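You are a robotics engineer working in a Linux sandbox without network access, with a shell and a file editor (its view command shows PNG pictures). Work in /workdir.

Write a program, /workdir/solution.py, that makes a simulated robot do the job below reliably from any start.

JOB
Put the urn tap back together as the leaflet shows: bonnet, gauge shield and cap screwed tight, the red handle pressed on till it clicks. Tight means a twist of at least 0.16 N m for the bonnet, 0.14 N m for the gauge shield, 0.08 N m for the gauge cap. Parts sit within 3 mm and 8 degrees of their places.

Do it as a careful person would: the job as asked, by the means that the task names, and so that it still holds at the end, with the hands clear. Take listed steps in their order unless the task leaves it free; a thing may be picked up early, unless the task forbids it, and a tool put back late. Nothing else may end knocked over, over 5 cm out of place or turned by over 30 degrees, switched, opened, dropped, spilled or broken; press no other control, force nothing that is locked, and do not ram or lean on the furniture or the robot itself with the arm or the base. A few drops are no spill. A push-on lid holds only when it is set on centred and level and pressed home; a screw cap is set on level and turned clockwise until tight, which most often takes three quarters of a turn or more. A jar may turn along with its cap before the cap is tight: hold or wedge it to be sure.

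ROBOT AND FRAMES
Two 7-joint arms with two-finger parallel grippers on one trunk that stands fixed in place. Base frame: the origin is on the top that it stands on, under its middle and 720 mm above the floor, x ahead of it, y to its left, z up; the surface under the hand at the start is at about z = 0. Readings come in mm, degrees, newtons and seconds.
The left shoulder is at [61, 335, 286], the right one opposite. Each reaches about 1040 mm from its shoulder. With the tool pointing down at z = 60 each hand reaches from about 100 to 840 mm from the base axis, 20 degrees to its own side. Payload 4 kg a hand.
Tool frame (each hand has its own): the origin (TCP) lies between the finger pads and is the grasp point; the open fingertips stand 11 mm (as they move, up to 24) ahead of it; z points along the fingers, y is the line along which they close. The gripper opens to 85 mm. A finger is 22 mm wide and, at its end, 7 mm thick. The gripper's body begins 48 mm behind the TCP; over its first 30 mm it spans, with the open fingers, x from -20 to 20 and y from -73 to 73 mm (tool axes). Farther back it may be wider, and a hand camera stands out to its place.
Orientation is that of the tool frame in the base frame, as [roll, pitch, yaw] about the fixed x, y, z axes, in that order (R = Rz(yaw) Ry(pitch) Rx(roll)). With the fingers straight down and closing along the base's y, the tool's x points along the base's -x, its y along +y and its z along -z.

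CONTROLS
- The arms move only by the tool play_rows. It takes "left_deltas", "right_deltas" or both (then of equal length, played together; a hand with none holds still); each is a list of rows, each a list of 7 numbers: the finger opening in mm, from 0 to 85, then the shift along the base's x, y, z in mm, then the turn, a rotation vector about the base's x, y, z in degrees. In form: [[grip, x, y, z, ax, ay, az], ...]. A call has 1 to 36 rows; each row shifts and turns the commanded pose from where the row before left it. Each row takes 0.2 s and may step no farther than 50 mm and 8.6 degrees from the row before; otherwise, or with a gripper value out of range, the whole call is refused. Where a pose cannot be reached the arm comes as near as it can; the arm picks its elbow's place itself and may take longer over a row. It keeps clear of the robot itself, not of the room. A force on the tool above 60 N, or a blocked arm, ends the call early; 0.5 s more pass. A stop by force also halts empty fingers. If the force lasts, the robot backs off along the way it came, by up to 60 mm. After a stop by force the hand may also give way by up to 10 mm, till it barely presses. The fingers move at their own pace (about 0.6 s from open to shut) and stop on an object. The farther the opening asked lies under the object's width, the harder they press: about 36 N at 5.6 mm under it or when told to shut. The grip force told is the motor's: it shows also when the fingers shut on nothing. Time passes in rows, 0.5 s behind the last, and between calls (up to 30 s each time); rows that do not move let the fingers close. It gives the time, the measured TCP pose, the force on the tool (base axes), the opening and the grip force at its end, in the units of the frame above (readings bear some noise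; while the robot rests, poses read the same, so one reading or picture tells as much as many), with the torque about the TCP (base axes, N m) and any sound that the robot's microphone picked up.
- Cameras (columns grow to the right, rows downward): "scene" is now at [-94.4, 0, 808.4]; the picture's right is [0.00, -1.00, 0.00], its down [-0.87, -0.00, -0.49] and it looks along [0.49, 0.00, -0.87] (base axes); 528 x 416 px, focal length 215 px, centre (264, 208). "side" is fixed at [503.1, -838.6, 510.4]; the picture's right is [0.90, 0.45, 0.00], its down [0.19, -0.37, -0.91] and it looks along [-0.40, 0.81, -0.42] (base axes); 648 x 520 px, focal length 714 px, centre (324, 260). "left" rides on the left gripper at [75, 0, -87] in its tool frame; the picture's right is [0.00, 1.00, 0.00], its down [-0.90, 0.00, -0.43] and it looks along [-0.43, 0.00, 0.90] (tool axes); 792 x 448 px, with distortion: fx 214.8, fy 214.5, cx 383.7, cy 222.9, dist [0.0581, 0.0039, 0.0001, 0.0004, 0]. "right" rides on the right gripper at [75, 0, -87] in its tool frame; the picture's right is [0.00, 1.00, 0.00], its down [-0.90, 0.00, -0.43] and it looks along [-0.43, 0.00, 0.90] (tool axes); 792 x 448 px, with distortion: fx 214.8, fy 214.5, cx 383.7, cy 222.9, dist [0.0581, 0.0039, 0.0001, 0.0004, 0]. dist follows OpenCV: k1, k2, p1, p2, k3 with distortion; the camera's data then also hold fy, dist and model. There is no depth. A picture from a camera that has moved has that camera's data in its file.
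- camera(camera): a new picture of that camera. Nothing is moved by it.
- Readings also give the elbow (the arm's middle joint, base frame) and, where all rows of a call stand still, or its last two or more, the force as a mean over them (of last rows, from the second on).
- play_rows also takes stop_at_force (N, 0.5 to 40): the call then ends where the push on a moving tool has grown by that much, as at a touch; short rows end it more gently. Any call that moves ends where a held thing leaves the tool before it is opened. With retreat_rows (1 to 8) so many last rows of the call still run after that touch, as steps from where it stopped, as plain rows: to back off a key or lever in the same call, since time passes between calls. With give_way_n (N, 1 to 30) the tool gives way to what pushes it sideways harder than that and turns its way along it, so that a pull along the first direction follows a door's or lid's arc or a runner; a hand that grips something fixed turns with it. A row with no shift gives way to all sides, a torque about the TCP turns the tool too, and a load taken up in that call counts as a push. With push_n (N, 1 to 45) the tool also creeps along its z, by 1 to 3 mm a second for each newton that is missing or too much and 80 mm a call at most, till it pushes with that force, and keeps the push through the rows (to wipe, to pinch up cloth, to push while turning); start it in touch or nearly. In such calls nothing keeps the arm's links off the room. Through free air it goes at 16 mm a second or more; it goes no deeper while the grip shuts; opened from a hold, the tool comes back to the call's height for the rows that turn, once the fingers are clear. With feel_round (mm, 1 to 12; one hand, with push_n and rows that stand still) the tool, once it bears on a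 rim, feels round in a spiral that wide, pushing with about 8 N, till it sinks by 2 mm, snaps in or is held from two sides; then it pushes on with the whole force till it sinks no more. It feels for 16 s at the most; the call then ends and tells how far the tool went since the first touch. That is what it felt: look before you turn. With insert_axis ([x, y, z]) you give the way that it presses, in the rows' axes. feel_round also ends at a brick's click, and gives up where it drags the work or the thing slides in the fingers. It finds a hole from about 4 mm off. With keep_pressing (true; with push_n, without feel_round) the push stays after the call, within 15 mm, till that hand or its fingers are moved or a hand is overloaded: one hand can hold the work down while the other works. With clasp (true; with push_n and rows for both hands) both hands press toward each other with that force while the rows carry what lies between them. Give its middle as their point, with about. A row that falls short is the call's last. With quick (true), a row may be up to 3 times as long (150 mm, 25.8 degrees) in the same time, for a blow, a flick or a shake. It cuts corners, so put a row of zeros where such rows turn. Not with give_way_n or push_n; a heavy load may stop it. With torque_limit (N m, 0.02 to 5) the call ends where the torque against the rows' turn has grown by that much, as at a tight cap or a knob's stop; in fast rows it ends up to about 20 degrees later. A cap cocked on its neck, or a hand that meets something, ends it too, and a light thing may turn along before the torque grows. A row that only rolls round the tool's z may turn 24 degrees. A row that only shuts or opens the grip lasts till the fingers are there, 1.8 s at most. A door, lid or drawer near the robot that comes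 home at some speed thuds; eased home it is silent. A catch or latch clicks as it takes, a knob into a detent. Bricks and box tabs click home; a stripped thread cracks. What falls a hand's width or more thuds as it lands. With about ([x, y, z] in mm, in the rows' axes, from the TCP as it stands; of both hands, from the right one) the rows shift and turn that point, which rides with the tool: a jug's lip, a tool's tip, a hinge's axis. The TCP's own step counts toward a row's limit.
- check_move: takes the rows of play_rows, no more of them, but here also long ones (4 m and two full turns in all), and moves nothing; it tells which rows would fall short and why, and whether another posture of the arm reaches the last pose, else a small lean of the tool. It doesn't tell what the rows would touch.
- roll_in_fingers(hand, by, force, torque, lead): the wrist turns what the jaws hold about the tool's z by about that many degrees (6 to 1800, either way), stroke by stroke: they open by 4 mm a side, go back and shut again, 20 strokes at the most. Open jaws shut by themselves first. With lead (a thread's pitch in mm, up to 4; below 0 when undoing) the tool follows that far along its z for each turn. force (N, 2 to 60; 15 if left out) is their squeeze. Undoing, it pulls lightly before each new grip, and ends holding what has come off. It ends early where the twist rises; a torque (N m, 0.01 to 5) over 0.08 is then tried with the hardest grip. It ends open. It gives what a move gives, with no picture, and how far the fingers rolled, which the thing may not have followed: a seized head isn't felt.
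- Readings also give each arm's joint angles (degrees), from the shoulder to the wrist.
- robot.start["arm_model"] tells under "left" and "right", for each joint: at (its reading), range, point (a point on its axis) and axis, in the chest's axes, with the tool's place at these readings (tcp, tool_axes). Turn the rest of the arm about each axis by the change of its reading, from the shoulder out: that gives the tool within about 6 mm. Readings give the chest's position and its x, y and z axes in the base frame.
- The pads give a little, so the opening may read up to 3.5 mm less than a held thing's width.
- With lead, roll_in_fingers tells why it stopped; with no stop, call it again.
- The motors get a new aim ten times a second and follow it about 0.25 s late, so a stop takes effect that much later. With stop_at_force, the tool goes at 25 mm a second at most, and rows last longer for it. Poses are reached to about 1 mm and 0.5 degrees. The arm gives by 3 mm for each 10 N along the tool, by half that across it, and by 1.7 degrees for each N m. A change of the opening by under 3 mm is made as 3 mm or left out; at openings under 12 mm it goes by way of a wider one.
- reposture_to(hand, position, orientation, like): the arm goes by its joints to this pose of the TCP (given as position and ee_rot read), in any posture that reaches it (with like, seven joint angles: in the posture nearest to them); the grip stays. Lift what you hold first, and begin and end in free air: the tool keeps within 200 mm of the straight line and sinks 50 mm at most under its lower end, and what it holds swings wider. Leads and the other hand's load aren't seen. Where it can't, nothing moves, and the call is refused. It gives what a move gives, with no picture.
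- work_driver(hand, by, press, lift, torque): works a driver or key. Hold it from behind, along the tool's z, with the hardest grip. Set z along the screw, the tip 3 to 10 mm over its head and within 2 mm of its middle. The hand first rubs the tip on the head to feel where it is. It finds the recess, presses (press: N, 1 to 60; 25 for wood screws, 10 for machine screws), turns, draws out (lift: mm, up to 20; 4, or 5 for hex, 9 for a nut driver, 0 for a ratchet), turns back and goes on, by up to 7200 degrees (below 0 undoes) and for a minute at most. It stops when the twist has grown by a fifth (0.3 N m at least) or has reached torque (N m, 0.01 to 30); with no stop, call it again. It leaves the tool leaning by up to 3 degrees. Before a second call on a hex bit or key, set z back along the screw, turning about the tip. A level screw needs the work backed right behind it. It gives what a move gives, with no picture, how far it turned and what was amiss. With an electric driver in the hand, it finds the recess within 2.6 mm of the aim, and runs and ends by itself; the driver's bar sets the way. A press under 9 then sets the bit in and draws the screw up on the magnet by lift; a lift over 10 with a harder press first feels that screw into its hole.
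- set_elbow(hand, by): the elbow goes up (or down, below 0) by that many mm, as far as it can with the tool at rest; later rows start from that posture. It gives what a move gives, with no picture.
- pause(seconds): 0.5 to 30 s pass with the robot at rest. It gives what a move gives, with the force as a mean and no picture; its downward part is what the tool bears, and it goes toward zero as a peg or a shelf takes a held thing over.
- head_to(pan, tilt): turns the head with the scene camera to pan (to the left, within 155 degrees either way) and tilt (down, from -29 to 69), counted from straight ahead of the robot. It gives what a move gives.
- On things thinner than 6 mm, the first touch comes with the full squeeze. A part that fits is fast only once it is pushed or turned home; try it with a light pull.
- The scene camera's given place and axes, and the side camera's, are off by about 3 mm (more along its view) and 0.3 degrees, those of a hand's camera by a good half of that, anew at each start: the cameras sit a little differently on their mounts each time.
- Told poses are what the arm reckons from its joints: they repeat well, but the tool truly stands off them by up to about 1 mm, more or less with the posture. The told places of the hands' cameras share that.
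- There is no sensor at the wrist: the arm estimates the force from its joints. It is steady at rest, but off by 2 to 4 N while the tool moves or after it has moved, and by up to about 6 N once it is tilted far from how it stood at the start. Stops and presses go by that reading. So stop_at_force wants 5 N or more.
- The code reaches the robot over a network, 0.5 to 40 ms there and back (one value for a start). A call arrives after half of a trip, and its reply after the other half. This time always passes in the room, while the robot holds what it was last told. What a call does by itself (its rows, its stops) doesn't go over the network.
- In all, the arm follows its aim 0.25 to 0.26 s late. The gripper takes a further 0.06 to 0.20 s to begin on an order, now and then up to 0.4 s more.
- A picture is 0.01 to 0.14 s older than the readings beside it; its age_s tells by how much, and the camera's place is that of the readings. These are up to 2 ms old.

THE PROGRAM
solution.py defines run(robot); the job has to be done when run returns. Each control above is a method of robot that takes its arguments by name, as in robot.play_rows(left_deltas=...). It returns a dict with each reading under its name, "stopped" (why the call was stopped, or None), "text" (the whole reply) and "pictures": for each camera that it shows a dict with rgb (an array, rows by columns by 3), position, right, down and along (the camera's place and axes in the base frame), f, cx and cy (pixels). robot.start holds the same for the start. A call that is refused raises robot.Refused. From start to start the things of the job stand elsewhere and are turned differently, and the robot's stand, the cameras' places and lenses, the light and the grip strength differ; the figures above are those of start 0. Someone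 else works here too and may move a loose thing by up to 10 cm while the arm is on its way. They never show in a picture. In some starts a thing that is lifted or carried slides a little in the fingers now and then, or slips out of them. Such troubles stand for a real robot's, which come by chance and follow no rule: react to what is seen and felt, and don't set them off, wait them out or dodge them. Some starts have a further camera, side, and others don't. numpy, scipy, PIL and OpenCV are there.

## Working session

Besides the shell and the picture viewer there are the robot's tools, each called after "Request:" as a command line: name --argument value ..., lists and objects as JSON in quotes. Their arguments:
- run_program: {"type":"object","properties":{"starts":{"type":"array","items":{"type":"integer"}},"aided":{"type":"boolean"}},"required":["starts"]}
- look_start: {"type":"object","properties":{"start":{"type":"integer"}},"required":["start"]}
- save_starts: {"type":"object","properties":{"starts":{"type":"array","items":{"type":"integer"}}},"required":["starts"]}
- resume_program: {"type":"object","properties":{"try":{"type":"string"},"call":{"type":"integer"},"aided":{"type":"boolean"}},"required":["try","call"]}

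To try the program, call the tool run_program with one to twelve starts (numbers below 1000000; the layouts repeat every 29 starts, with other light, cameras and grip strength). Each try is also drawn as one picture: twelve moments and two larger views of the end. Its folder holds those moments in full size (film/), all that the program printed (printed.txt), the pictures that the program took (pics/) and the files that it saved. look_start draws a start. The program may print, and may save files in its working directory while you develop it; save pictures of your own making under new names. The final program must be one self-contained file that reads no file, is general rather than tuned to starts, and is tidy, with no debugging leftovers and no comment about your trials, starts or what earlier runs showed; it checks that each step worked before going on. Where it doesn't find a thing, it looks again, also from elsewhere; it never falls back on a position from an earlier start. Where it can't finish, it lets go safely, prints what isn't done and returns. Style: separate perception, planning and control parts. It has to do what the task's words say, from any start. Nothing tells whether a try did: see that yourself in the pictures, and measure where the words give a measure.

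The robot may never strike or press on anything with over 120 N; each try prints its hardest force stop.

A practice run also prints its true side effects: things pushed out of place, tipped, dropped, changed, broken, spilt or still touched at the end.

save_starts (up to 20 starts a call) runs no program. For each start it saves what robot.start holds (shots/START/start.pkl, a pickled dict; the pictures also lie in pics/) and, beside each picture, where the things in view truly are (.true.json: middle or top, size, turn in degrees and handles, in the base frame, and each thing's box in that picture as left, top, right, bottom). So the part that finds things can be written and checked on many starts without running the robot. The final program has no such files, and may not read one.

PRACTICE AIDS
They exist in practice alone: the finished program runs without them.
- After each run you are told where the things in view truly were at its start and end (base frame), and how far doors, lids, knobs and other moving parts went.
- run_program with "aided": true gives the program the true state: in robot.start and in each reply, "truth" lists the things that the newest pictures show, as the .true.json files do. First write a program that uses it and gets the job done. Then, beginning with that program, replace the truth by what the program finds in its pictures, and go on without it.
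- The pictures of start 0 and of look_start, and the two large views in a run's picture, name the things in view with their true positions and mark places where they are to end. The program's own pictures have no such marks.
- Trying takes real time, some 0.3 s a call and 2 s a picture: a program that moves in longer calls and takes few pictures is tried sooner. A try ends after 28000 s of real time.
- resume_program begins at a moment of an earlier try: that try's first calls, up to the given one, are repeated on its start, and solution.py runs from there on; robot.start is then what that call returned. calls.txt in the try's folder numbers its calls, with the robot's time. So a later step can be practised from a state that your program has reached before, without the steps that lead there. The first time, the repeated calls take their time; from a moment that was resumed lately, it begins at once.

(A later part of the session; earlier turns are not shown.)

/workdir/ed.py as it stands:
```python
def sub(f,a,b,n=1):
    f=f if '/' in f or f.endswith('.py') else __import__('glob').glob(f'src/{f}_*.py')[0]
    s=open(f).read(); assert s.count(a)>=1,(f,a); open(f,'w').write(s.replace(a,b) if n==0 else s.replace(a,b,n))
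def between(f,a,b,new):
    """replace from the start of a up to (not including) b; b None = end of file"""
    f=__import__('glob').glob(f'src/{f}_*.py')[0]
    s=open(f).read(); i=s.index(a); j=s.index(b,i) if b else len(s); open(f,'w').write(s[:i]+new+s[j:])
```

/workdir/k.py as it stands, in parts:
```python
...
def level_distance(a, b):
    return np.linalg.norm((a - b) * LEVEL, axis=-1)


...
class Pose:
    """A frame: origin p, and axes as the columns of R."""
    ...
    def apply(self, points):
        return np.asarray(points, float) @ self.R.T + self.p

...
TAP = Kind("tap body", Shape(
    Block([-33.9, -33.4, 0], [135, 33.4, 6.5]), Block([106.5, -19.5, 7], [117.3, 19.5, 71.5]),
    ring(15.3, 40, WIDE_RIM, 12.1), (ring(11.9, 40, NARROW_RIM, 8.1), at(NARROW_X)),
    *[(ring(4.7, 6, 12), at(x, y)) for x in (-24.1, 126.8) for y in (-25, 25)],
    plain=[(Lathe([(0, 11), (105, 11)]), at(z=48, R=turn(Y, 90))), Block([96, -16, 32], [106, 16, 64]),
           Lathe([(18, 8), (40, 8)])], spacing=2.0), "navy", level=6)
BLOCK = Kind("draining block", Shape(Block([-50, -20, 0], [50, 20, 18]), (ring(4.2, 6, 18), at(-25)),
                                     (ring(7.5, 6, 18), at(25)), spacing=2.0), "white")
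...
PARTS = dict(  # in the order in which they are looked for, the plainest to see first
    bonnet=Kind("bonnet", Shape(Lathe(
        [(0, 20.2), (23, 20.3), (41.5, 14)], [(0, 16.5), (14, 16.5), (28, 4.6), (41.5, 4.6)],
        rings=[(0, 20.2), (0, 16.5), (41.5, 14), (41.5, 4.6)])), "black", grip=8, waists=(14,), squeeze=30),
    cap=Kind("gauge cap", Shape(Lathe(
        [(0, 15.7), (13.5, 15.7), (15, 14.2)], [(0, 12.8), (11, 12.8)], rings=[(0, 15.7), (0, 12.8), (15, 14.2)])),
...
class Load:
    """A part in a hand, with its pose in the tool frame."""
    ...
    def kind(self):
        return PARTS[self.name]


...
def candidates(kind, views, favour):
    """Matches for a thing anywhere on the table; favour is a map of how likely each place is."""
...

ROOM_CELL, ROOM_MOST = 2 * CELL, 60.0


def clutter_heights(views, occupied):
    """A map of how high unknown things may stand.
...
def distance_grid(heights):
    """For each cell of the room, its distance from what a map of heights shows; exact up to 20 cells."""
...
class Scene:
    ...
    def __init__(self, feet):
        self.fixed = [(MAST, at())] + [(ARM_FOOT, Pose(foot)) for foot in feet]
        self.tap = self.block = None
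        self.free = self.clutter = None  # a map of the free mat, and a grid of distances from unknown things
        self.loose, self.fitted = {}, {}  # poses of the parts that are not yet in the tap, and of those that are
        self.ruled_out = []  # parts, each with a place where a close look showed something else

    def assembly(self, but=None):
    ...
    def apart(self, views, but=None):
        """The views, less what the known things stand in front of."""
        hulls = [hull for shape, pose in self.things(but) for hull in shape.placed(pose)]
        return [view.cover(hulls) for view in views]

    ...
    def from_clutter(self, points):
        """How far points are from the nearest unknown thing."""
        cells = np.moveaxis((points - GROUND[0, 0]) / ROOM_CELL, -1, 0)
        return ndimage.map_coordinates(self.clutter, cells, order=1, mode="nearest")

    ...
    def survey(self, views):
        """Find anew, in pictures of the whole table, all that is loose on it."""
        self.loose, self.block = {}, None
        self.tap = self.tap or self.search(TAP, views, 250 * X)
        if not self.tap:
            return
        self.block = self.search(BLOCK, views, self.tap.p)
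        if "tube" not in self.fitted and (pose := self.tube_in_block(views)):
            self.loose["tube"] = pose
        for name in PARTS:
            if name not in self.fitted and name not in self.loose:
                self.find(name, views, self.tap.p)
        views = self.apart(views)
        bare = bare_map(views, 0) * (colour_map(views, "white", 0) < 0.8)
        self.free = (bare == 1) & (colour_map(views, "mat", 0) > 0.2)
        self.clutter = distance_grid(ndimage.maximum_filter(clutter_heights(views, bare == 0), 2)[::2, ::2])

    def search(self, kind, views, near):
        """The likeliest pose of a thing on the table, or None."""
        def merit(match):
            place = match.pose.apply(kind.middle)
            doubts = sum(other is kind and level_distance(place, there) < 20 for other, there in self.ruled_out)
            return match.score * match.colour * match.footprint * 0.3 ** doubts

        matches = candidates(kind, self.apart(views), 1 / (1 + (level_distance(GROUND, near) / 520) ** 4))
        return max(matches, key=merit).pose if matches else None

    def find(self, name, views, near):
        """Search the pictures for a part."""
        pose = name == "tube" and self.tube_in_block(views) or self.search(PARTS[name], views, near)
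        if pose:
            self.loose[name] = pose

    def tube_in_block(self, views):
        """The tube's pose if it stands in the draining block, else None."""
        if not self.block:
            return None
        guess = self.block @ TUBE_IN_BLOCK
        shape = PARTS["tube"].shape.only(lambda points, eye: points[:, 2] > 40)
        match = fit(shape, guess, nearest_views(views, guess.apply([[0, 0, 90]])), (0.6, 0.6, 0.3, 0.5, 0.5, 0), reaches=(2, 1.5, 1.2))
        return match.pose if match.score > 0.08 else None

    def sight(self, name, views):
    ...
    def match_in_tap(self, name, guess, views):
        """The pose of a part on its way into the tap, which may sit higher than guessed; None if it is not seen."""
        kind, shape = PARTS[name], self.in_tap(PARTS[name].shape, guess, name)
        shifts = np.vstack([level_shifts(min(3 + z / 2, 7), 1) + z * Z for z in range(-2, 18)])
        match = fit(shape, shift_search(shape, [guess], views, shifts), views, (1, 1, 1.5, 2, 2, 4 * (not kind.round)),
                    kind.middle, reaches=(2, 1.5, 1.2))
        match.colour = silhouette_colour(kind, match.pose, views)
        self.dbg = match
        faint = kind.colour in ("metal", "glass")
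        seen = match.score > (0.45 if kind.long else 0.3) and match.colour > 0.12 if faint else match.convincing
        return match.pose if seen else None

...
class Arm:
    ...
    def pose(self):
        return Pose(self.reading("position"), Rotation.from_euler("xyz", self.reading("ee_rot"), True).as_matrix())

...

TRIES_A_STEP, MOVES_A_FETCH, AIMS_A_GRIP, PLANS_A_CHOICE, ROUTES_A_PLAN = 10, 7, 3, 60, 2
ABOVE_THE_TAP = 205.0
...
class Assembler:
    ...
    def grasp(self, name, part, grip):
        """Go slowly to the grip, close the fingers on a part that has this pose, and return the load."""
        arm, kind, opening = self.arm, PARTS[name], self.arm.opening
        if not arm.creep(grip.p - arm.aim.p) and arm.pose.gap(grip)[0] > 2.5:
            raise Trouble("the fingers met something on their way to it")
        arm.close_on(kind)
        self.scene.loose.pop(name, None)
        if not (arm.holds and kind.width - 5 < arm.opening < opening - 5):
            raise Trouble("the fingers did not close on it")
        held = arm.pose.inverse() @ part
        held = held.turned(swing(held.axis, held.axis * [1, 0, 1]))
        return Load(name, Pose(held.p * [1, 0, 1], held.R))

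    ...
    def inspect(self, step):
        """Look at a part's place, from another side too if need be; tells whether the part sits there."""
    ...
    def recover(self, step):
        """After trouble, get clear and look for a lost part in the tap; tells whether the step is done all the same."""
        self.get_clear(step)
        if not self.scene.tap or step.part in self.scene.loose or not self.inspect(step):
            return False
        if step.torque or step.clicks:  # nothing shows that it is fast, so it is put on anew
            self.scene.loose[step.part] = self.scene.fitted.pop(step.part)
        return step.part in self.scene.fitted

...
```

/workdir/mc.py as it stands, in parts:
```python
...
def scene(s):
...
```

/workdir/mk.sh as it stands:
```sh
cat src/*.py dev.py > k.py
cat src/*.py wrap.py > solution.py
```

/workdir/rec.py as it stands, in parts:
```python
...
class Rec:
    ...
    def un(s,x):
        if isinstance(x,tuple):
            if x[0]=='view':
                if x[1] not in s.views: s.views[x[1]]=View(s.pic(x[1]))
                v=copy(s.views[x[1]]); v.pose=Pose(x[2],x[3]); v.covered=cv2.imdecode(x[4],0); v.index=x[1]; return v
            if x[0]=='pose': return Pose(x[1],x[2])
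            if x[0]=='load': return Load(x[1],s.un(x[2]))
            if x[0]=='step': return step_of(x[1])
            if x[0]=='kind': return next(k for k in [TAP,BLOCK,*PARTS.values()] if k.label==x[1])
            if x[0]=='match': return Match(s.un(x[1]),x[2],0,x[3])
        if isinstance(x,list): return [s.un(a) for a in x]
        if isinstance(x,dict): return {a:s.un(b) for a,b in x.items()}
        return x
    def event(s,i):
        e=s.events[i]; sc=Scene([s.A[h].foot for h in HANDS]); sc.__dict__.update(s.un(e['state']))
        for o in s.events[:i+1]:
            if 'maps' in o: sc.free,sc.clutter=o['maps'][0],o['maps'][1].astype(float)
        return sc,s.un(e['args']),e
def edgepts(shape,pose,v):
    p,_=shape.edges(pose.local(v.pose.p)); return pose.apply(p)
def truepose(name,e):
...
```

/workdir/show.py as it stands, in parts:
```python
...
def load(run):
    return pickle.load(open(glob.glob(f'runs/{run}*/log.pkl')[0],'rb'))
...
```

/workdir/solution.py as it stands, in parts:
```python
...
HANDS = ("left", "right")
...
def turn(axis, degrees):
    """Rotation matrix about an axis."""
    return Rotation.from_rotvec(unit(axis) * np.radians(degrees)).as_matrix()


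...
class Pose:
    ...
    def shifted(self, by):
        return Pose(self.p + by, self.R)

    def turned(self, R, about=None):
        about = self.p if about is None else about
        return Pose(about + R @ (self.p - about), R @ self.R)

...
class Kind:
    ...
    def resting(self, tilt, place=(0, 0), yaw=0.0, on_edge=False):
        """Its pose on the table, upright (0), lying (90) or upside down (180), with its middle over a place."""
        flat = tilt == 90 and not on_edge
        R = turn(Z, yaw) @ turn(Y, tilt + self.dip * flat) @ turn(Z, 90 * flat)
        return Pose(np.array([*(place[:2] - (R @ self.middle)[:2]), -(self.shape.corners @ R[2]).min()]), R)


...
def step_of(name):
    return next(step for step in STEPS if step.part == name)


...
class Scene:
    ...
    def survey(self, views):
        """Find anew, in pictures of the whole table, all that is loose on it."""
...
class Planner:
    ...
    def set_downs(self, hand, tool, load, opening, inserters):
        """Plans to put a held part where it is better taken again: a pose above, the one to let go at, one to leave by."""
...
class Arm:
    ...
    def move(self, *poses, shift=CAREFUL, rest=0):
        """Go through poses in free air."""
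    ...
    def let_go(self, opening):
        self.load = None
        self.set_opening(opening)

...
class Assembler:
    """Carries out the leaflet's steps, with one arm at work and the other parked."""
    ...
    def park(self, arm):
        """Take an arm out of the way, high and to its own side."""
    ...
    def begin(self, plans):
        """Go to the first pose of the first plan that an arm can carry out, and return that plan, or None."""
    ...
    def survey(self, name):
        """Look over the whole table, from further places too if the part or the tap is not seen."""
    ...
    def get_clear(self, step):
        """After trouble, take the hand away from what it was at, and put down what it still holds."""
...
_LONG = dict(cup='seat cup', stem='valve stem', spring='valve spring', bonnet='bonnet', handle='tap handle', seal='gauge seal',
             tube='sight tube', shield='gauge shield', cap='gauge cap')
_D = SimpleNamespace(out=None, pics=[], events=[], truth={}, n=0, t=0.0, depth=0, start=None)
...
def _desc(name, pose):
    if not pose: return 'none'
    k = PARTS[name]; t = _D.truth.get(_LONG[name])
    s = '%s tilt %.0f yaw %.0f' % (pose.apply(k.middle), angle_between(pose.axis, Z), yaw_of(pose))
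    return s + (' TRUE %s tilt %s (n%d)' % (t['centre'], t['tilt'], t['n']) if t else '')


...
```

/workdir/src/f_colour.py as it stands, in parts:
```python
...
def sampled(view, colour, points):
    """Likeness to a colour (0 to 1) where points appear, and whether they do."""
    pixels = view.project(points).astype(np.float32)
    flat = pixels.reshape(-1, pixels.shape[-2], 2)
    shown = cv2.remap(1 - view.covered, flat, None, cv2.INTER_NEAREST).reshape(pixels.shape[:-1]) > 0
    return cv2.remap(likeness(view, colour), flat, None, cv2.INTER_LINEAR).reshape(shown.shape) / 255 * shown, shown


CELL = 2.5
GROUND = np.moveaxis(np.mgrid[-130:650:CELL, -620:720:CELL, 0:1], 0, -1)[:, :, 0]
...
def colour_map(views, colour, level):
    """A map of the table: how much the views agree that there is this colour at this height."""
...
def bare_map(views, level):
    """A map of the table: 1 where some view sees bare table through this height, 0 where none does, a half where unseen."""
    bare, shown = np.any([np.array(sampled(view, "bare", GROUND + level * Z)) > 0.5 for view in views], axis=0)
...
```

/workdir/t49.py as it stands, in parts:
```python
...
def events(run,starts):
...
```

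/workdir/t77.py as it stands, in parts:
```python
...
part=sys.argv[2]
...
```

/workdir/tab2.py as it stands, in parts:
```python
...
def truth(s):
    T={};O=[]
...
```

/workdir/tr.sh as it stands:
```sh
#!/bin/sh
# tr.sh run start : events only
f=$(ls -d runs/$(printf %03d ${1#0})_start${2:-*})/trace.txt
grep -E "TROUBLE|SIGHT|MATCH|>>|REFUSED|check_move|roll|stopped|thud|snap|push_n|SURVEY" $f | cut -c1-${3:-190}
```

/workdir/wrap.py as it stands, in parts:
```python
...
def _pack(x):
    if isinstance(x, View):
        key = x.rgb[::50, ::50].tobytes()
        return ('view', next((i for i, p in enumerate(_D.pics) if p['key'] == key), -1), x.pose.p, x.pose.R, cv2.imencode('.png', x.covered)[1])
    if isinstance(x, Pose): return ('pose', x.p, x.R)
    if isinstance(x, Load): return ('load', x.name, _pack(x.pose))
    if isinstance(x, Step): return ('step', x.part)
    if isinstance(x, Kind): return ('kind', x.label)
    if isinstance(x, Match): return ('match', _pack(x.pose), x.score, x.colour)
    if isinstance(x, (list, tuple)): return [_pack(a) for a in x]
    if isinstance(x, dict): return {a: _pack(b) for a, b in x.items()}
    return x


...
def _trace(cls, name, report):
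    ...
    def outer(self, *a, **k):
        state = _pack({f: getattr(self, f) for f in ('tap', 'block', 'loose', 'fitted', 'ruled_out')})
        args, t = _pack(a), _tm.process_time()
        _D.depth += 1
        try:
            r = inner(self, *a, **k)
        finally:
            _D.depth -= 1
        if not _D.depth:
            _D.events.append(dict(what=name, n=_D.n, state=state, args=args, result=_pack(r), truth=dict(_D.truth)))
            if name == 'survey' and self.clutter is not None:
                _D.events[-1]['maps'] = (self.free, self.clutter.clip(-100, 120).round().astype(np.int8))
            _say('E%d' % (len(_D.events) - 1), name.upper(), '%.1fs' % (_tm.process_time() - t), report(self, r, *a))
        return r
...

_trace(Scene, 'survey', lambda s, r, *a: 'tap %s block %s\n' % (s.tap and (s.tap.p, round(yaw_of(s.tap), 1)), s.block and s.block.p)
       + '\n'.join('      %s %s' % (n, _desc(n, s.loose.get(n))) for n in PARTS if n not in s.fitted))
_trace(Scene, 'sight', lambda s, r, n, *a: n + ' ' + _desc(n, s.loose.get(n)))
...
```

View /workdir/v/wall.png

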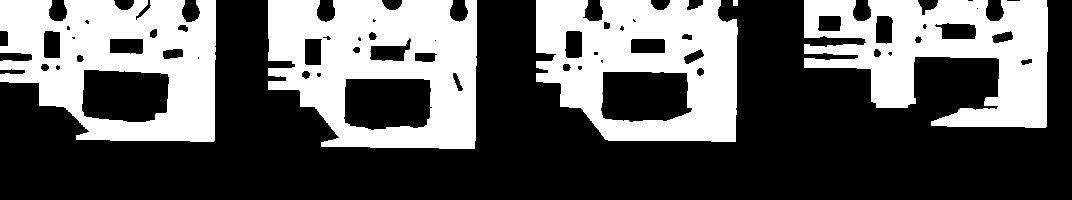

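```bash
cd /workdir && cat > fix5.py <<'E'
from ed import *
open('src/f_colour.py','a').write('''

def far_edge(views):
    """How far ahead the mat ends, which is where the wall stands."""
    beyond = GROUND + 400 * X
    mat = np.any([ndimage.binary_opening(sampled(view, "mat", beyond)[0] > 0.5, np.ones((9, 9))) for view in views], axis=0)
    return beyond[mat.sum(1) > 40, 0, 0].max(initial=GROUND[-1, 0, 0] - 50)
''')
sub('g','''        self.free = self.clutter = None  # a map of the free mat, and a grid of distances from unknown things
''','''        self.free = self.strange = None  # maps of the free mat, and of the unknown things that have been there all along
        self.clutter = self.wall = None  # a grid of distances from unknown things, and how far ahead the wall is
''')
sub('g','''        self.ruled_out = []  # parts, each with a place where a close look showed something else
''','''        self.handled = {}  # the parts that have been in a hand, each as the load that it last was
        self.ruled_out = []  # parts, each with a place where a close look showed something else
''')
sub('g','''        """How far points are from the nearest unknown thing."""''','''        """How far points are from the nearest unknown thing, or from the wall."""''')
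sub('g','''        return ndimage.map_coordinates(self.clutter, cells, order=1, mode="nearest")''',
'''        return np.minimum(ndimage.map_coordinates(self.clutter, cells, order=1, mode="nearest"), self.wall - points[..., 0])''')
between('g','''        if "tube" not in self.fitted and (pose''','    def tube_in_block','''        if "tube" not in self.fitted and (pose := self.tube_in_block(views)):
            self.loose["tube"] = pose
        for name in PARTS:
            if name not in self.fitted and name not in self.loose:
                self.find(name, views, self.handled[name].last_place if name in self.handled else None)
        self.wall = self.wall or far_edge(views)
        views = self.apart(views)
        bare = bare_map(views, 0) * (colour_map(views, "white", 0) < 0.8)
        self.free = (bare == 1) & (colour_map(views, "mat", 0) > 0.2)
        self.strange = bare == 0 if self.strange is None else self.strange & (bare < 1)
        self.clutter = distance_grid(ndimage.maximum_filter(clutter_heights(views, bare == 0), 2)[::2, ::2])

    def search(self, kind, views, left=None):
        """The likeliest pose of a thing on the table, or None.

        One that has left a place is looked for round that, and not among the things that have been there all along.
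        """
        def merit(match):
            place = match.pose.apply(kind.middle)
            doubts = sum(other is kind and level_distance(place, there) < 20 for other, there in self.ruled_out)
            return match.score * match.colour * match.footprint * 0.3 ** doubts

        if left is None:
            favour = 1 / (1 + (level_distance(GROUND, self.tap.p if self.tap else 250 * X) / 520) ** 4)
        else:
            favour = ~ndimage.binary_fill_holes(self.strange) / (1 + (level_distance(GROUND, left) / 320) ** 2)
        matches = candidates(kind, self.apart(views), favour)
        return max(matches, key=merit).pose if matches else None

    def find(self, name, views, left):
        """Search the pictures for a part, which may have left some place."""
        if pose := name == "tube" and self.tube_in_block(views) or self.search(PARTS[name], views, left):
            self.loose[name] = pose

''')
sub('g','self.search(TAP, views, 250 * X)','self.search(TAP, views)')
sub('g','self.search(BLOCK, views, self.tap.p)','self.search(BLOCK, views)')
sub('g','''        faint = kind.colour in ("metal", "glass")
        seen = match.score > (0.45 if kind.long else 0.3) and match.colour > 0.12 if faint else match.convincing
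''','''        seen = match.score > 0.3 and match.score * match.colour > FAINT[name] if name in FAINT else match.convincing
''')
sub('g','''ROOM_CELL, ROOM_MOST = 2 * CELL, 60.0
''','''ROOM_CELL, ROOM_MOST = 2 * CELL, 60.0
FAINT = dict(spring=0.05, tube=0.22, shield=0.54)  # how well, in edges and colour, these have to show against the tap
''')
sub('p','''        return Load(name, Pose(held.p * [1, 0, 1], held.R))''','''        self.scene.handled[name] = Load(name, Pose(held.p * [1, 0, 1], held.R), part.apply(kind.middle))
        return self.scene.handled[name]''')
sub('p','''        if not self.scene.tap or step.part in self.scene.loose or not self.inspect(step):
            return False''','''        load = step.part not in self.scene.loose and self.scene.handled.get(step.part)
        if not (load and level_distance(load.last_place, self.scene.tap.apply(step.x * X)) < 90 and self.inspect(step)):
            return False''')
sub('p','= 10, 7, 3, 60, 2','= 14, 7, 3, 60, 2')
sub('wrap.py',"('tap', 'block', 'loose', 'fitted', 'ruled_out')})","('tap', 'block', 'loose', 'fitted', 'ruled_out', 'handled', 'wall')})")
sub('wrap.py',"return ('load', x.name, _pack(x.pose))","return ('load', x.name, _pack(x.pose), x.last_place)")
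sub('wrap.py',".astype(np.int8))",".astype(np.int8), self.strange)")
sub('wrap.py',"'tap %s block %s\\n' % (","'wall %s tap %s block %s\\n' % (s.wall, ")
sub('rec.py',"return Load(x[1],s.un(x[2]))","return Load(x[1],s.un(x[2]),*x[3:])")
sub('rec.py',"""        for o in s.events[:i+1]:
            if 'maps' in o: sc.free,sc.clutter=o['maps'][0],o['maps'][1].astype(float)""","""        for o in s.events[:i+1]:
            if 'maps' in o:
                sc.free,sc.clutter=o['maps'][0],o['maps'][1].astype(float)
                if o is not e and len(o['maps'])>2: sc.strange=o['maps'][2]
        if e['what']!='survey': sc.wall=sc.wall or 700""")
E
python3 fix5.py && sh mk.sh && cat mc.py | head -60; grep -h "MATCH" runs/04[3]_*/trace.txt | wc -l; cat t77.py
```

```text
from k import *
from tab2 import truth
import t22
A=t22.A; taps=pickle.load(open('v/taps.pkl','rb')); base=t22.scene(7)
def scene(s):
    T,O=truth(s); sc=Scene([A[h].foot for h in HANDS])
    sc.tap=t22.scene(24).tap if s==24 else Pose(*taps[s])
    L=np.array(T['leaflet']['centre']); 
    if L[1]<-500: L=sc.tap.p+[223,-48,0]
    x,y=GROUND[::2,::2,0],GROUND[::2,::2,1]
    h=np.where((abs(x-L[0])<110)&(abs(y-L[1])<215),np.clip(1.8*(x-L[0]+104),45,270),0)
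    off=sc.tap.p[:2]-[230,-11]
    h=np.maximum(h,45*((x-off[0]>190)&(x-off[0]<400)&(y-off[1]<-375))); h=np.maximum(h,45*((x<330)&(y-off[1]>430)&(x>30)&(s!=24)))
    sc.clutter=distance_grid(h)
    sc.free=(np.kron(h,np.ones((2,2)))==0)[:GROUND.shape[0],:GROUND.shape[1]]&(GROUND[...,0]>-40)&(GROUND[...,1]<400)
    for n,k in PARTS.items():
        c=np.array(T[n]['centre'],float)
        if n=='tube':
            R=turn(Z,T[n]['yaw']); sc.block=Pose(c*LEVEL-R@[25,0,0],R); sc.loose[n]=sc.block@TUBE_IN_BLOCK
        else: sc.loose[n]=k.resting(90*(T[n]['tilt']>45),c,T[n]['yaw']-90)
    return sc
def desc(p):
    g=p.poses[3] if len(p.poses)>3 else p.poses[1]; pol=A[p.hand].polar(g)
    return '%s c%.1f w%.0f d%.0f tw%.0f l%.0f r%.0f'%(p.hand[0],p.cost,pol[0],pol[1],pol[5],angle_between(g.axis,-Z),57*g.R[2,1])
def dry(sc,verbose=False,only=None):
    P=Planner(sc,A); outs=[]
    for step in STEPS:
        n=step.part; k=PARTS[n]; bad=False
        if not only or n in only:
          I={h:P.insertions(step,h) for h in HANDS}; ins=[h for h in HANDS if I[h]]
          out=n+' %s ins:'%sc.loose[n].apply(k.middle)[:2].round()+''.join(h[0] for h in ins); bad=not ins
          for it in range(4):
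            D=list(islice(P.fetches(n,ins),1))
            if not D: out+=' | NONE'; bad=True; break
            p=D[0]; out+=(' | direct ' if p.direct else ' | take ')+desc(p); bad|=p.cost>(4.5 if p.direct else 12)
            if p.direct: break
            load=Load(n,p.poses[3].inverse()@p.part); del sc.loose[n]
            q=next(P.set_downs(p.hand,p.poses[5],load,p.opening-14,ins),None)
            if not q: out+=' NO SETDOWN'; bad=True; break
            out+=' down %s t%d'%(q.part.p[:2].round(),tilt_of(q.part)); sc.loose[n]=q.part
          if bad or verbose: outs.append(out)
        sc.loose.pop(n,None); sc.fitted[n]=sc.tap@at(step.x,0,step.home)
    return outs
if __name__=='__main__':
    for s in map(int,sys.argv[1:]):
        t=time.time()
        for o in dry(scene(s)): print(s,o,flush=True)
134
import glob,re,sys
import numpy as np
part=sys.argv[2]
for d in sorted(glob.glob('runs/%s_start*'%sys.argv[1])):
    try: L=open(d+'/trace.txt').read().split('\n')
    except: continue
    on=False; out=[]; last=None
    for l in L:
        if '=====' in l: on=l.strip().endswith(part)
        if not on: continue
        m=re.search(r' w (\S+) (\S+) q',l)
        if m:
            w,f=map(float,m.groups())
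            if f>0.7 and (last is None or last[1]<=0.7): out.append('| G %.1f/%.0f'%(w,f))
            last=(w,f)
        m=re.search(r'SIGHT_LOAD.*slid (\w+).*\| \[(.*?)\].*TRUE \[(.*?)\] tilt (\d+)',l)
        if m: out.append('(%.1f/%.0f dz %.0f t%s%s)'%(*last,float(m.group(3).split(',')[2])-float(m.group(2).split()[2]),m.group(4),' SLID'*(m.group(1)=='True')))
    print(d[5:],' '.join(out)[:330])
```

```bash
cd /workdir && python3 -c "
from ed import *
sub('g','shield=0.54','shield=0.42')
sub('mc.py','    sc.clutter=distance_grid(h)','    sc.clutter=distance_grid(h); sc.wall=L[0]+250')
" && cat > x1.py <<'E'

def _true(name, tilt=None):
    t=_D.truth[_LONG[name]]; k=PARTS[name]
    return k.resting(90*round(t['tilt']/90), np.array(t['centre'],float), t['yaw']-90)
def _drop(job, name, lean, height, k=0):
    arm=job.arm; load=arm.load
    plans=list(islice(job.planner.set_downs(arm.hand, arm.aim, load, arm.opening, list(HANDS)),4*k,4*k+8))
    plan=job.begin(plans)
    p=plan.poses[1].shifted(height*Z)
    arm.move(p.turned(turn(p.R[:,1],lean)),rest=1)
    arm.let_go(50); arm.move(arm.aim.shifted(80*Z),rest=8)
def _surv(job,name):
    try: job.survey('bonnet')
    except Trouble: pass
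    print(name,_desc(name,job.scene.loose.get(name)))
def _run(robot):
    job=Assembler(robot)
    for arm in job.arms.values(): job.park(arm)
    job.survey('tube')
    def attempt(f,*a):
        try: f(*a); return True
        except Trouble as e:
            print('trouble',e)
            with suppress(Trouble): job.get_clear(step_of('tube'))
    def get(n):
        if n not in job.scene.loose or level_distance(job.scene.loose[n].apply(PARTS[n].middle),_true(n).apply(PARTS[n].middle))>15:
            print('inject',n); job.scene.loose[n]=_true(n)
        return attempt(job.fetch,step_of(n),list(HANDS))
    for n in ('tube','shield','stem','handle'):
        if attempt(job.fetch,step_of(n),list(HANDS)): attempt(job.set_down,list(HANDS))
    _surv(job,'tube')
    for n in ('shield','stem','handle'): print(n,_desc(n,job.scene.loose.get(n)))
    for k in (0,2):
        if get('tube'): attempt(_drop,job,'tube',15,12,k)
        _surv(job,'tube')
    for n in ('cup','spring','seal','cap','stem'):
        if get(n): attempt(_drop,job,n,50,45,0)
    _surv(job,'tube')
    for n in ('cup','spring','seal','cap','stem'): print(n,_desc(n,job.scene.loose.get(n)))
E
sh mk.sh; cat x1.py >> solution.py; python3 mc.py 21 24 0 2>&1 | tail
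```

```text
24 shield [ -6. 434.] ins:lr | take r c14.6 w98 d733 tw79 l7 r7 down [ 90. 134.] t90 | take r c6.9 w109 d655 tw38 l40 r0 down [ 50. 160.] t0 | direct r c1.0 w91 d490 tw29 l0 r0
```

Request:
run_program --starts '[3,6,12,14]' --aided true

```text
start 3: the program ran to its end; ended at 832 s after 513 calls; force stops 0; side effects: none; picture: runs/048_start3/film.png
truly, at the start (base frame, mm): seat cup middle [171.0, -274.0, 11.0], turned 87.0 degrees; valve stem middle [176.0, 183.0, 26.0], turned -158.0 degrees; valve spring middle [135.0, -222.0, 8.0], turned -135.0 degrees; gauge seal middle [342.0, -315.0, 4.0], turned 152.0 degrees; sight tube middle [254.0, 126.0, 54.0], turned -94.0 degrees; bonnet middle [122.0, 235.0, 21.0], turned -122.0 degrees; tap handle middle [134.0, 112.0, 9.0], turned -129.0 degrees; gauge shield middle [95.0, 51.0, 14.0], turned 140.0 degrees; gauge cap middle [82.0, -142.0, 8.0], turned -160.0 degrees; leaflet middle [453.0, -59.0, 133.0], turned -91.0 degrees; leaflet middle [506.0, -710.0, 133.0], turned -91.0 degrees; thrust washer middle [335.0, -468.0, 3.0], turned -91.0 degrees; wash jet middle [267.0, -454.0, 17.0], turned -91.0 degrees; spacer bush middle [336.0, -403.0, 8.0], turned -91.0 degrees; wash jet middle [268.0, -410.0, 17.0], turned -91.0 degrees; wash jet middle [222.0, -453.0, 17.0], turned -91.0 degrees
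truly, at the end (base frame, mm): seat cup middle [329.0, -240.0, 11.0], turned -108.0 degrees; valve stem middle [381.0, 279.0, 26.0], turned -157.0 degrees; valve spring middle [176.0, -201.0, 8.0], turned -158.0 degrees; gauge seal middle [290.0, -200.0, 4.0], turned 91.0 degrees; sight tube middle [410.0, 220.0, 50.0], turned -64.0 degrees; bonnet middle [122.0, 235.0, 21.0], turned -122.0 degrees; tap handle middle [-10.0, -171.0, 25.0], turned -125.0 degrees; gauge shield middle [49.0, 161.0, 48.0], turned 18.0 degrees; gauge cap middle [154.0, -147.0, 8.0], turned 75.0 degrees; leaflet middle [506.0, -710.0, 133.0], turned -91.0 degrees; wash arm middle [280.0, -707.0, 13.0], turned -91.0 degrees; rinse arm middle [352.0, -708.0, 10.0], turned -91.0 degrees; folded blue t-shirt middle [160.0, 542.0, 31.0], turned -89.0 degrees; folded blue t-shirt middle [161.0, 534.0, 10.0], turned -92.0 degrees; wash jet middle [267.0, -454.0, 17.0], turned -91.0 degrees; thrust washer middle [335.0, -468.0, 3.0], turned -91.0 degrees
tube [409.3 220.1  50.1] tilt 0 yaw -0 TRUE [410.0, 220.0, 50.0] tilt 0 (n262)
shield [ 40.8 164.8  48. ] tilt 180 yaw 180 TRUE [49.0, 161.0, 48.0] tilt 0 (n262)
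stem [377.9 281.1  26.4] tilt 0 yaw -0 TRUE [378.0, 281.0, 26.0] tilt 0 (n262)
handle [ -10.  -170.8   24.6] tilt 0 yaw 61 TRUE [-10.0, -171.0, 25.0] tilt 0 (n262)
trouble no hand can get at it
tube [409.  219.9  49.9] tilt 0 yaw 0 TRUE [410.0, 220.0, 50.0] tilt 0 (n306)
trouble no hand can get at it
tube [408.9 219.8  50.1] tilt 0 yaw 0 TRUE [410.0, 220.0, 50.0] tilt 0 (n350)
trouble a pose is out of reach
trouble a pose is out of reach
tube [409.3 220.2  50.1] tilt 0 yaw -0 TRUE [410.0, 220.0, 50.0] tilt 0 (n513)
cup [ 329.8 -239.9   10.4] tilt 90 yaw -19 TRUE [329.0, -240.0, 11.0] tilt 90 (n513)
spring [ 178.  -201.4    7.9] tilt 0 yaw 0 TRUE [176.0, -201.0, 8.0] tilt 90 (n513)
seal [ 291.  -200.4    3.8] tilt 0 yaw 0 TRUE [290.0, -200.0, 4.0] tilt 0 (n513)
cap [ 156.1 -146.3    7.4] tilt 0 yaw 0 TRUE [154.0, -147.0, 8.0] tilt 180 (n513)
stem [381.1 279.3  26.2] tilt 0 yaw -0 TRUE [381.0, 279.0, 26.0] tilt 0 (n513)
calls 513 t 832.4 cpu 140

start 6: the program ran to its end; ended at 1018 s after 600 calls; force stops 0; side effects: none; picture: runs/048_start6/film.png
truly, at the start (base frame, mm): seat cup middle [61.0, -127.0, 11.0], turned 77.0 degrees; valve stem middle [181.0, 155.0, 26.0], turned 26.0 degrees; valve spring middle [150.0, -183.0, 8.0], turned -127.0 degrees; gauge seal middle [302.0, -302.0, 4.0], turned -96.0 degrees; sight tube middle [260.0, 171.0, 54.0], turned -110.0 degrees; bonnet middle [83.0, 71.0, 21.0], turned -40.0 degrees; tap handle middle [108.0, 229.0, 9.0], turned 64.0 degrees; gauge shield middle [255.0, 321.0, 14.0], turned 51.0 degrees; gauge cap middle [213.0, -195.0, 8.0], turned -145.0 degrees; leaflet middle [453.0, 11.0, 133.0], turned -91.0 degrees; spacer bush middle [335.0, -332.0, 8.0], turned -91.0 degrees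; draining block middle [269.0, 194.0, 9.0], turned -110.0 degrees; wash jet middle [267.0, -339.0, 17.0], turned -91.0 degrees; wash jet middle [267.0, -383.0, 17.0], turned -91.0 degrees; wash jet middle [222.0, -339.0, 17.0], turned -91.0 degrees; thrust washer middle [335.0, -397.0, 3.0], turned -91.0 degrees
truly, at the end (base frame, mm): seat cup middle [289.0, -139.0, 11.0], turned 135.0 degrees; valve stem middle [185.0, 95.0, 7.0], turned 34.0 degrees; valve spring middle [150.0, -184.0, 8.0], turned -127.0 degrees; gauge seal middle [358.0, -269.0, 4.0], turned -152.0 degrees; sight tube middle [381.0, 310.0, 50.0], turned -79.0 degrees; bonnet middle [82.0, 71.0, 21.0], turned -40.0 degrees; tap handle middle [140.0, 227.0, 9.0], turned 42.0 degrees; gauge shield middle [440.0, 310.0, 48.0], turned 81.0 degrees; gauge cap middle [191.0, -176.0, 8.0], turned 154.0 degrees; leaflet middle [505.0, -639.0, 133.0], turned -91.0 degrees; wash arm middle [280.0, -636.0, 13.0], turned -91.0 degrees; rinse arm middle [352.0, -637.0, 10.0], turned -91.0 degrees; folded blue t-shirt middle [160.0, 613.0, 31.0], turned -89.0 degrees; folded blue t-shirt middle [161.0, 604.0, 10.0], turned -92.0 degrees; clean-out stopper middle [260.0, -933.0, 17.0], turned -91.0 degrees; nozzle block middle [215.0, -911.0, 8.0], turned -91.0 degrees
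trouble it has slipped out of the fingers
tube [380.7 309.6  50. ] tilt 0 yaw 0 TRUE [381.0, 310.0, 50.0] tilt 0 (n198)
shield [440.8 314.8  47.9] tilt 0 yaw -0 TRUE [440.0, 310.0, 48.0] tilt 0 (n198)
stem [171.2 160.   26.2] tilt 0 yaw 0 TRUE [172.0, 160.0, 26.0] tilt 0 (n198)
handle [139.1 227.    8.7] tilt 99 yaw -48 TRUE [140.0, 227.0, 9.0] tilt 99 (n198)
trouble no hand can get at it
tube [380.7 310.   50.1] tilt 0 yaw 0 TRUE [381.0, 310.0, 50.0] tilt 0 (n356)
trouble no hand can get at it
tube [380.8 309.8  50. ] tilt 0 yaw -0 TRUE [381.0, 310.0, 50.0] tilt 0 (n444)
trouble a pose is out of reach
trouble the fingers met something on their way to it
tube [380.5 309.5  50.2] tilt 0 yaw -0 TRUE [381.0, 310.0, 50.0] tilt 0 (n600)
cup [ 289.1 -138.8   11.4] tilt 0 yaw -0 TRUE [289.0, -139.0, 11.0] tilt 0 (n600)
spring [ 149.4 -182.2    8.1] tilt 0 yaw 0 TRUE [150.0, -184.0, 8.0] tilt 0 (n600)
seal [ 357.4 -267.3    3.7] tilt 0 yaw -0 TRUE [358.0, -269.0, 4.0] tilt 180 (n600)
cap [ 190.8 -174.9    7.9] tilt 0 yaw -0 TRUE [191.0, -176.0, 8.0] tilt 0 (n600)
stem [183.   97.5   6.8] tilt 97 yaw 108 TRUE [185.0, 95.0, 7.0] tilt 97 (n600)
calls 600 t 1018.4 cpu 196

start 12: the program ran to its end; ended at 990 s after 605 calls; force stops 0; side effects: none; picture: runs/048_start12/film.png
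truly, at the start (base frame, mm): seat cup middle [138.0, -130.0, 11.0], turned -77.0 degrees; valve stem middle [356.0, 450.0, 26.0], turned -38.0 degrees; valve spring middle [287.0, -160.0, 8.0], turned 149.0 degrees; gauge seal middle [218.0, 185.0, 4.0], turned -39.0 degrees; sight tube middle [250.0, 269.0, 54.0], turned -75.0 degrees; bonnet middle [109.0, 4.0, 21.0], turned -168.0 degrees; tap handle middle [160.0, 375.0, 9.0], turned 63.0 degrees; gauge shield middle [380.0, 340.0, 14.0], turned -60.0 degrees; gauge cap middle [315.0, -198.0, 8.0], turned 146.0 degrees; leaflet middle [477.0, 22.0, 133.0], turned -89.0 degrees; draining block middle [243.0, 293.0, 9.0], turned -75.0 degrees; spacer bush middle [371.0, -297.0, 8.0], turned -91.0 degrees; wash jet middle [303.0, -304.0, 17.0], turned -91.0 degrees; wash jet middle [258.0, -303.0, 17.0], turned -91.0 degrees; wash jet middle [302.0, -348.0, 17.0], turned -91.0 degrees; thrust washer middle [370.0, -362.0, 3.0], turned -91.0 degrees
truly, at the end (base frame, mm): seat cup middle [231.0, -202.0, 11.0], turned 137.0 degrees; valve stem middle [381.0, 400.0, 26.0], turned -68.0 degrees; valve spring middle [251.0, -51.0, 8.0], turned -94.0 degrees; gauge seal middle [361.0, 281.0, 7.0], turned -105.0 degrees; sight tube middle [43.0, 136.0, 7.0], turned -58.0 degrees; bonnet middle [109.0, 4.0, 21.0], turned -168.0 degrees; tap handle middle [170.0, 130.0, 25.0], turned -59.0 degrees; gauge shield middle [441.0, 310.0, 14.0], turned -99.0 degrees; gauge cap middle [351.0, -159.0, 8.0], turned 139.0 degrees; folded blue t-shirt middle [195.0, 648.0, 31.0], turned -89.0 degrees; wash arm middle [315.0, -601.0, 13.0], turned -91.0 degrees; folded blue t-shirt middle [196.0, 640.0, 10.0], turned -92.0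 degrees; rinse arm middle [387.0, -602.0, 10.0], turned -91.0 degrees; leaflet middle [541.0, -604.0, 133.0], turned -91.0 degrees; clean-out stopper middle [296.0, -898.0, 17.0], turned -91.0 degrees; nozzle block middle [251.0, -875.0, 8.0], turned -91.0 degrees
trouble it could not be got into a good grip
tube [385.6 172.6   6.8] tilt 90 yaw 90 TRUE [290.0, 191.0, 50.0] tilt 0 (n304)
shield [440.1 310.   14.3] tilt 93 yaw -180 TRUE [441.0, 310.0, 14.0] tilt 93 (n304)
stem [440.6 370.4  26.4] tilt 0 yaw -0 TRUE [441.0, 370.0, 26.0] tilt 0 (n304)
handle [169.6 130.5  24.6] tilt 0 yaw 138 TRUE [170.0, 130.0, 25.0] tilt 0 (n304)
inject tube
tube [234.2 183.    6.9] tilt 90 yaw 55 TRUE [236.0, 182.0, 7.0] tilt 90 (n359)
tube [ 42.4 135.6   6.9] tilt 90 yaw 32 TRUE [43.0, 136.0, 7.0] tilt 90 (n451)
trouble a pose is out of reach
tube [ 42.3 136.2   6.9] tilt 90 yaw 30 TRUE [43.0, 136.0, 7.0] tilt 90 (n605)
cup [ 231.2 -202.1   10.6] tilt 0 yaw -0 TRUE [231.0, -202.0, 11.0] tilt 180 (n605)
spring [250.1 -51.9   8.1] tilt 0 yaw 0 TRUE [251.0, -51.0, 8.0] tilt 180 (n605)
seal [360.4 281.7   7.1] tilt 90 yaw 163 TRUE [361.0, 281.0, 7.0] tilt 90 (n605)
cap [ 350.3 -158.5    7.4] tilt 0 yaw -0 TRUE [351.0, -159.0, 8.0] tilt 0 (n605)
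stem [380.1 401.1  26.6] tilt 0 yaw 0 TRUE [381.0, 400.0, 26.0] tilt 0 (n605)
calls 605 t 990.1 cpu 171

start 14: the program ran to its end; ended at 1024 s after 594 calls; force stops 0; side effects: none; picture: runs/048_start14/film.png
truly, at the start (base frame, mm): seat cup middle [181.0, -235.0, 11.0], turned 41.0 degrees; valve stem middle [437.0, 236.0, 26.0], turned 137.0 degrees; valve spring middle [213.0, -293.0, 8.0], turned 91.0 degrees; gauge seal middle [288.0, -327.0, 4.0], turned 72.0 degrees; sight tube middle [290.0, 125.0, 54.0], turned -79.0 degrees; bonnet middle [246.0, 276.0, 21.0], turned -94.0 degrees; tap handle middle [111.0, -56.0, 9.0], turned 151.0 degrees; gauge shield middle [97.0, 89.0, 14.0], turned -171.0 degrees; gauge cap middle [144.0, -289.0, 8.0], turned -53.0 degrees; leaflet middle [445.0, -82.0, 133.0], turned -97.0 degrees; thrust washer middle [335.0, -468.0, 3.0], turned -91.0 degrees; spacer bush middle [335.0, -403.0, 8.0], turned -91.0 degrees; wash jet middle [267.0, -454.0, 17.0], turned -91.0 degrees; leaflet middle [505.0, -710.0, 133.0], turned -91.0 degrees; wash jet middle [267.0, -410.0, 17.0], turned -91.0 degrees; wash jet middle [222.0, -453.0, 17.0], turned -91.0 degrees
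truly, at the end (base frame, mm): seat cup middle [164.0, -165.0, 10.0], turned 15.0 degrees; valve stem middle [411.0, 220.0, 26.0], turned 137.0 degrees; valve spring middle [202.0, -176.0, 7.0], turned -149.0 degrees; gauge seal middle [286.0, -254.0, 4.0], turned -29.0 degrees; sight tube middle [307.0, 290.0, 7.0], turned 76.0 degrees; bonnet middle [246.0, 276.0, 21.0], turned -94.0 degrees; tap handle middle [110.0, -141.0, 25.0], turned 93.0 degrees; gauge shield middle [140.0, 160.0, 48.0], turned 168.0 degrees; gauge cap middle [175.0, -197.0, 8.0], turned -107.0 degrees; leaflet middle [505.0, -710.0, 133.0], turned -91.0 degrees; wash arm middle [280.0, -707.0, 13.0], turned -91.0 degrees; rinse arm middle [352.0, -708.0, 10.0], turned -91.0 degrees; folded blue t-shirt middle [160.0, 542.0, 31.0], turned -89.0 degrees; folded blue t-shirt middle [161.0, 534.0, 10.0], turned -92.0 degrees; wash jet middle [267.0, -454.0, 17.0], turned -91.0 degrees; thrust washer middle [335.0, -468.0, 3.0], turned -91.0 degrees
trouble it has slipped out of the fingers
tube [200.  131.5  50.2] tilt 0 yaw -0 TRUE [201.0, 131.0, 50.0] tilt 0 (n232)
shield [134.8 161.6  48. ] tilt 0 yaw -0 TRUE [140.0, 160.0, 48.0] tilt 0 (n232)
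stem [440.7 219.4  26.3] tilt 0 yaw -0 TRUE [441.0, 219.0, 26.0] tilt 0 (n228)
handle [ 109.3 -141.2   24.7] tilt 180 yaw -156 TRUE [110.0, -141.0, 25.0] tilt 0 (n232)
tube [186.5  60.8   6.9] tilt 90 yaw 75 TRUE [187.0, 61.0, 7.0] tilt 90 (n288)
tube [306.4 291.1   6.4] tilt 90 yaw 167 TRUE [307.0, 290.0, 7.0] tilt 90 (n425)
trouble the fingers met something on their way to it
trouble a pose is out of reach
tube [305.9 291.2   6.4] tilt 90 yaw 166 TRUE [307.0, 290.0, 7.0] tilt 90 (n594)
cup [ 165.5 -163.8   10.9] tilt 0 yaw 0 TRUE [164.0, -165.0, 10.0] tilt 90 (n594)
spring [ 202.2 -176.1    7.9] tilt 0 yaw -0 TRUE [202.0, -176.0, 7.0] tilt 90 (n594)
seal [ 285.6 -254.2    3.9] tilt 0 yaw -0 TRUE [286.0, -254.0, 4.0] tilt 180 (n594)
cap [ 174.1 -196.5    7.3] tilt 0 yaw -0 TRUE [175.0, -197.0, 8.0] tilt 0 (n594)
stem [410.3 219.8  26.4] tilt 0 yaw -0 TRUE [411.0, 220.0, 26.0] tilt 0 (n594)
calls 594 t 1023.8 cpu 176
```

```bash
cd /workdir && sh mk.sh; sh tr.sh 48 3 170 | grep -v check_move | awk '$1>=255 && $1<=356' | head -40; echo; sh tr.sh 48 12 170 | grep -v check_move | awk '$1>=50 && $1<=200' | head -70
```

```text
262  388.0 E29 SURVEY 15.4s wall 702.5 tap (array([230.8, -11.6,  -0.1]), np.float64(-90.5)) block [255.1 150.8   0. ]
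266  412.3 >> take left cost 0.8 lean 0
267  412.3 E30 SIGHT 0.0s tube [409.1 220.1  49.6] tilt 0 yaw -0 TRUE [410.0, 220.0, 50.0] tilt 0 (n267)
269  414.3 E31 SIGHT 0.8s tube [367.2 108.7   6.9] tilt 90 yaw 89 TRUE [410.0, 220.0, 50.0] tilt 0 (n269)
270  417.5 >> survey 
306  465.0 E32 SURVEY 15.0s wall 702.5 tap (array([230.8, -11.6,  -0.1]), np.float64(-90.5)) block [255.2 150.7   0.1]
310  488.8 >> take left cost 0.8 lean 0
311  488.8 E33 SIGHT 0.0s tube [408.9 219.9  49.5] tilt 0 yaw -0 TRUE [410.0, 220.0, 50.0] tilt 0 (n311)
313  490.9 E34 SIGHT 0.9s tube [366.7 107.8   6.9] tilt 90 yaw 89 TRUE [410.0, 220.0, 50.0] tilt 0 (n313)
314  494.1 >> survey 
350  538.5 E35 SURVEY 15.7s wall 702.5 tap (array([230.8, -11.6,  -0.1]), np.float64(-90.5)) block [254.9 150.7   0.2]
355  569.1 >> take left cost 3.2 lean 0
356  569.1 E36 SIGHT 0.3s cup [ 171.1 -273.4   11.2] tilt 0 yaw -0 TRUE [171.0, -274.0, 11.0] tilt 0 (n356)

 53   99.0 >> set_down 
 54   99.0 E3 SIGHT_LOAD 0.2s tube slid False 0.78 0.78 held [ -0.   -0.  100.7] ax [  0.1   0.  -57.3] | [250.  268.3 119. ] tilt 0 yaw -75 TRUE [250.0, 269.0, 120.0] ti
 58  102.0 E4 SIGHT_LOAD 0.2s tube slid False 0.98 0.98 held [ -0.   -0.  100.7] ax [  0.1   0.  -57.3] | [289.9 189.7  84.8] tilt 0 yaw -75 TRUE [290.0, 190.0, 85.0] til
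 70  131.8 >> take left cost 9.8 lean 0
 71  131.8 E5 SIGHT 0.1s shield [379.6 339.3  13.8] tilt 93 yaw -60 TRUE [380.0, 340.0, 14.0] tilt 93 (n71)
 73  133.7 E6 SIGHT 0.4s shield [379.7 339.3  13.1] tilt 93 yaw -60 TRUE [380.0, 340.0, 14.0] tilt 93 (n73)
 79  142.9 >> set_down 
 80  142.9 E7 SIGHT_LOAD 0.4s shield slid False 0.52 0.67 held [81.2  0.   8.8] ax [-57.2  -0.    3. ] | [379.9 338.7  62.6] tilt 93 yaw -59 TRUE [380.0, 339.0, 64.0] til
 84  148.4 E8 SIGHT_LOAD 0.4s shield slid False 0.79 0.79 held [81.2  0.   8.8] ax [-57.2  -0.    3. ] | [440.  309.7  49.5] tilt 93 yaw -180 TRUE [441.0, 309.0, 50.0] ti
 90  158.9 >> take left cost 8.8 lean 0
 91  158.9 E9 SIGHT 0.2s shield [440.4 311.9  13.9] tilt 93 yaw -179 TRUE [441.0, 312.0, 14.0] tilt 93 (n91)
 93  160.8 E10 SIGHT 0.4s shield [440.4 311.9  13.6] tilt 93 yaw -179 TRUE [441.0, 312.0, 14.0] tilt 93 (n93)
 99  169.7 >> set_down 
100  169.7 E11 SIGHT_LOAD 0.4s shield slid False 0.73 0.62 held [80.7  0.   9.5] ax [-57.2  -0.    3.1] | [440.2 311.9  63. ] tilt 93 yaw -179 TRUE [441.0, 312.0, 64.0] t
104  172.2 E12 SIGHT_LOAD 0.4s shield slid False 0.73 0.63 held [80.7  0.   9.5] ax [-57.2  -0.    3.1] | [440.4 309.3  49.2] tilt 93 yaw -179 TRUE [441.0, 309.0, 50.0] t
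111  182.8 >> take left cost 8.8 lean 0
112  182.8 E13 SIGHT 0.1s shield [440.2 310.   14. ] tilt 93 yaw -178 TRUE [441.0, 310.0, 14.0] tilt 93 (n112)
114  184.7 E14 SIGHT 0.4s shield [440.2 310.2  13.8] tilt 93 yaw -178 TRUE [441.0, 310.0, 14.0] tilt 93 (n114)
120  193.6 >> set_down 
121  193.6 E15 SIGHT_LOAD 0.3s shield slid False 0.71 0.53 held [81.  -0.   9.6] ax [-57.2  -0.    3. ] | [440.1 310.   62.9] tilt 93 yaw -179 TRUE [441.0, 310.0, 63.0] t
124  195.3 E16 SIGHT_LOAD 0.4s shield slid False 0.74 0.53 held [81.  -0.   9.6] ax [-57.2  -0.    3. ] | [440.1 309.3  49. ] tilt 93 yaw -179 TRUE [441.0, 309.0, 49.0] t
130  205.5 >> take left cost 8.8 lean 0
131  205.5 E17 SIGHT 0.1s shield [440.6 303.3  13.8] tilt 93 yaw 180 TRUE [441.0, 303.0, 14.0] tilt 93 (n131)
133  209.3 >> take left cost 9.9 lean 0
134  209.3 E18 SIGHT 0.4s shield [440.6 303.3  13.6] tilt 93 yaw 180 TRUE [441.0, 303.0, 14.0] tilt 93 (n134)
136  211.5 E19 SIGHT 0.5s shield [440.3 303.2  13.4] tilt 93 yaw 180 TRUE [441.0, 303.0, 14.0] tilt 93 (n136)
142  220.5 >> set_down 
143  220.5 E20 SIGHT_LOAD 0.3s shield slid False 0.66 0.58 held [80.9 -0.   9.7] ax [-57.2  -0.    3. ] | [440.3 303.   62.9] tilt 93 yaw 180 TRUE [441.0, 303.0, 62.0] ti
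147  222.9 E21 SIGHT_LOAD 0.4s shield slid False 0.67 0.60 held [80.9 -0.   9.7] ax [-57.2  -0.    3. ] | [439.9 309.3  48.8] tilt 93 yaw 180 TRUE [441.0, 309.0, 48.0] ti
149  226.1 l play (7, array([  0. ,   0. , -20.3])) {'stop_at_force': 6.0} -> [407.2 309.7  28.5] F [-1.2 -0.3 -1. ] w 23.1 35.1 q [-22, 41, -36, 124, 49, 31, -51] stoppe
154  234.1 >> take left cost 8.8 lean 0
155  234.1 E22 SIGHT 0.1s shield [440.  309.8  13.8] tilt 93 yaw 180 TRUE [441.0, 310.0, 14.0] tilt 93 (n155)
157  236.0 E23 SIGHT 0.4s shield [439.9 309.7  13.5] tilt 93 yaw -180 TRUE [441.0, 310.0, 14.0] tilt 93 (n157)
163  245.1 >> set_down 
164  245.1 E24 SIGHT_LOAD 0.4s shield slid False 0.76 0.53 held [80.7  0.   9.3] ax [-57.2   0.    2.7] | [439.8 310.1  63. ] tilt 93 yaw -180 TRUE [441.0, 310.0, 63.0] t
167  246.8 E25 SIGHT_LOAD 0.3s shield slid False 0.80 0.54 held [80.7  0.   9.3] ax [-57.2   0.    2.7] | [440.4 310.   49.1] tilt 93 yaw -180 TRUE [441.0, 310.0, 49.0] t
173  257.0 >> take left cost 8.8 lean 0
174  257.0 E26 SIGHT 0.1s shield [441.1 309.8  13.8] tilt 93 yaw -180 TRUE [442.0, 310.0, 14.0] tilt 93 (n174)
176  258.9 E27 SIGHT 0.4s shield [440.8 309.7  13.4] tilt 93 yaw -180 TRUE [442.0, 310.0, 14.0] tilt 93 (n176)
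182  268.4 >> set_down 
183  268.4 E28 SIGHT_LOAD 0.3s shield slid False 0.78 0.57 held [81.1  0.  10. ] ax [-57.2  -0.    2.7] | [440.8 310.   62.2] tilt 93 yaw -180 TRUE [442.0, 310.0, 63.0] t
187  270.8 E29 SIGHT_LOAD 0.4s shield slid False 0.79 0.56 held [81.1  0.  10. ] ax [-57.2  -0.    2.7] | [439.9 309.7  48.3] tilt 93 yaw -180 TRUE [441.0, 309.0, 49.0] t
198  285.8 >> take left cost 0.7 lean 0
199  285.8 E30 SIGHT 0.1s stem [354.8 449.3  26.3] tilt 0 yaw -0 TRUE [356.0, 450.0, 26.0] tilt 0 (n199)
```

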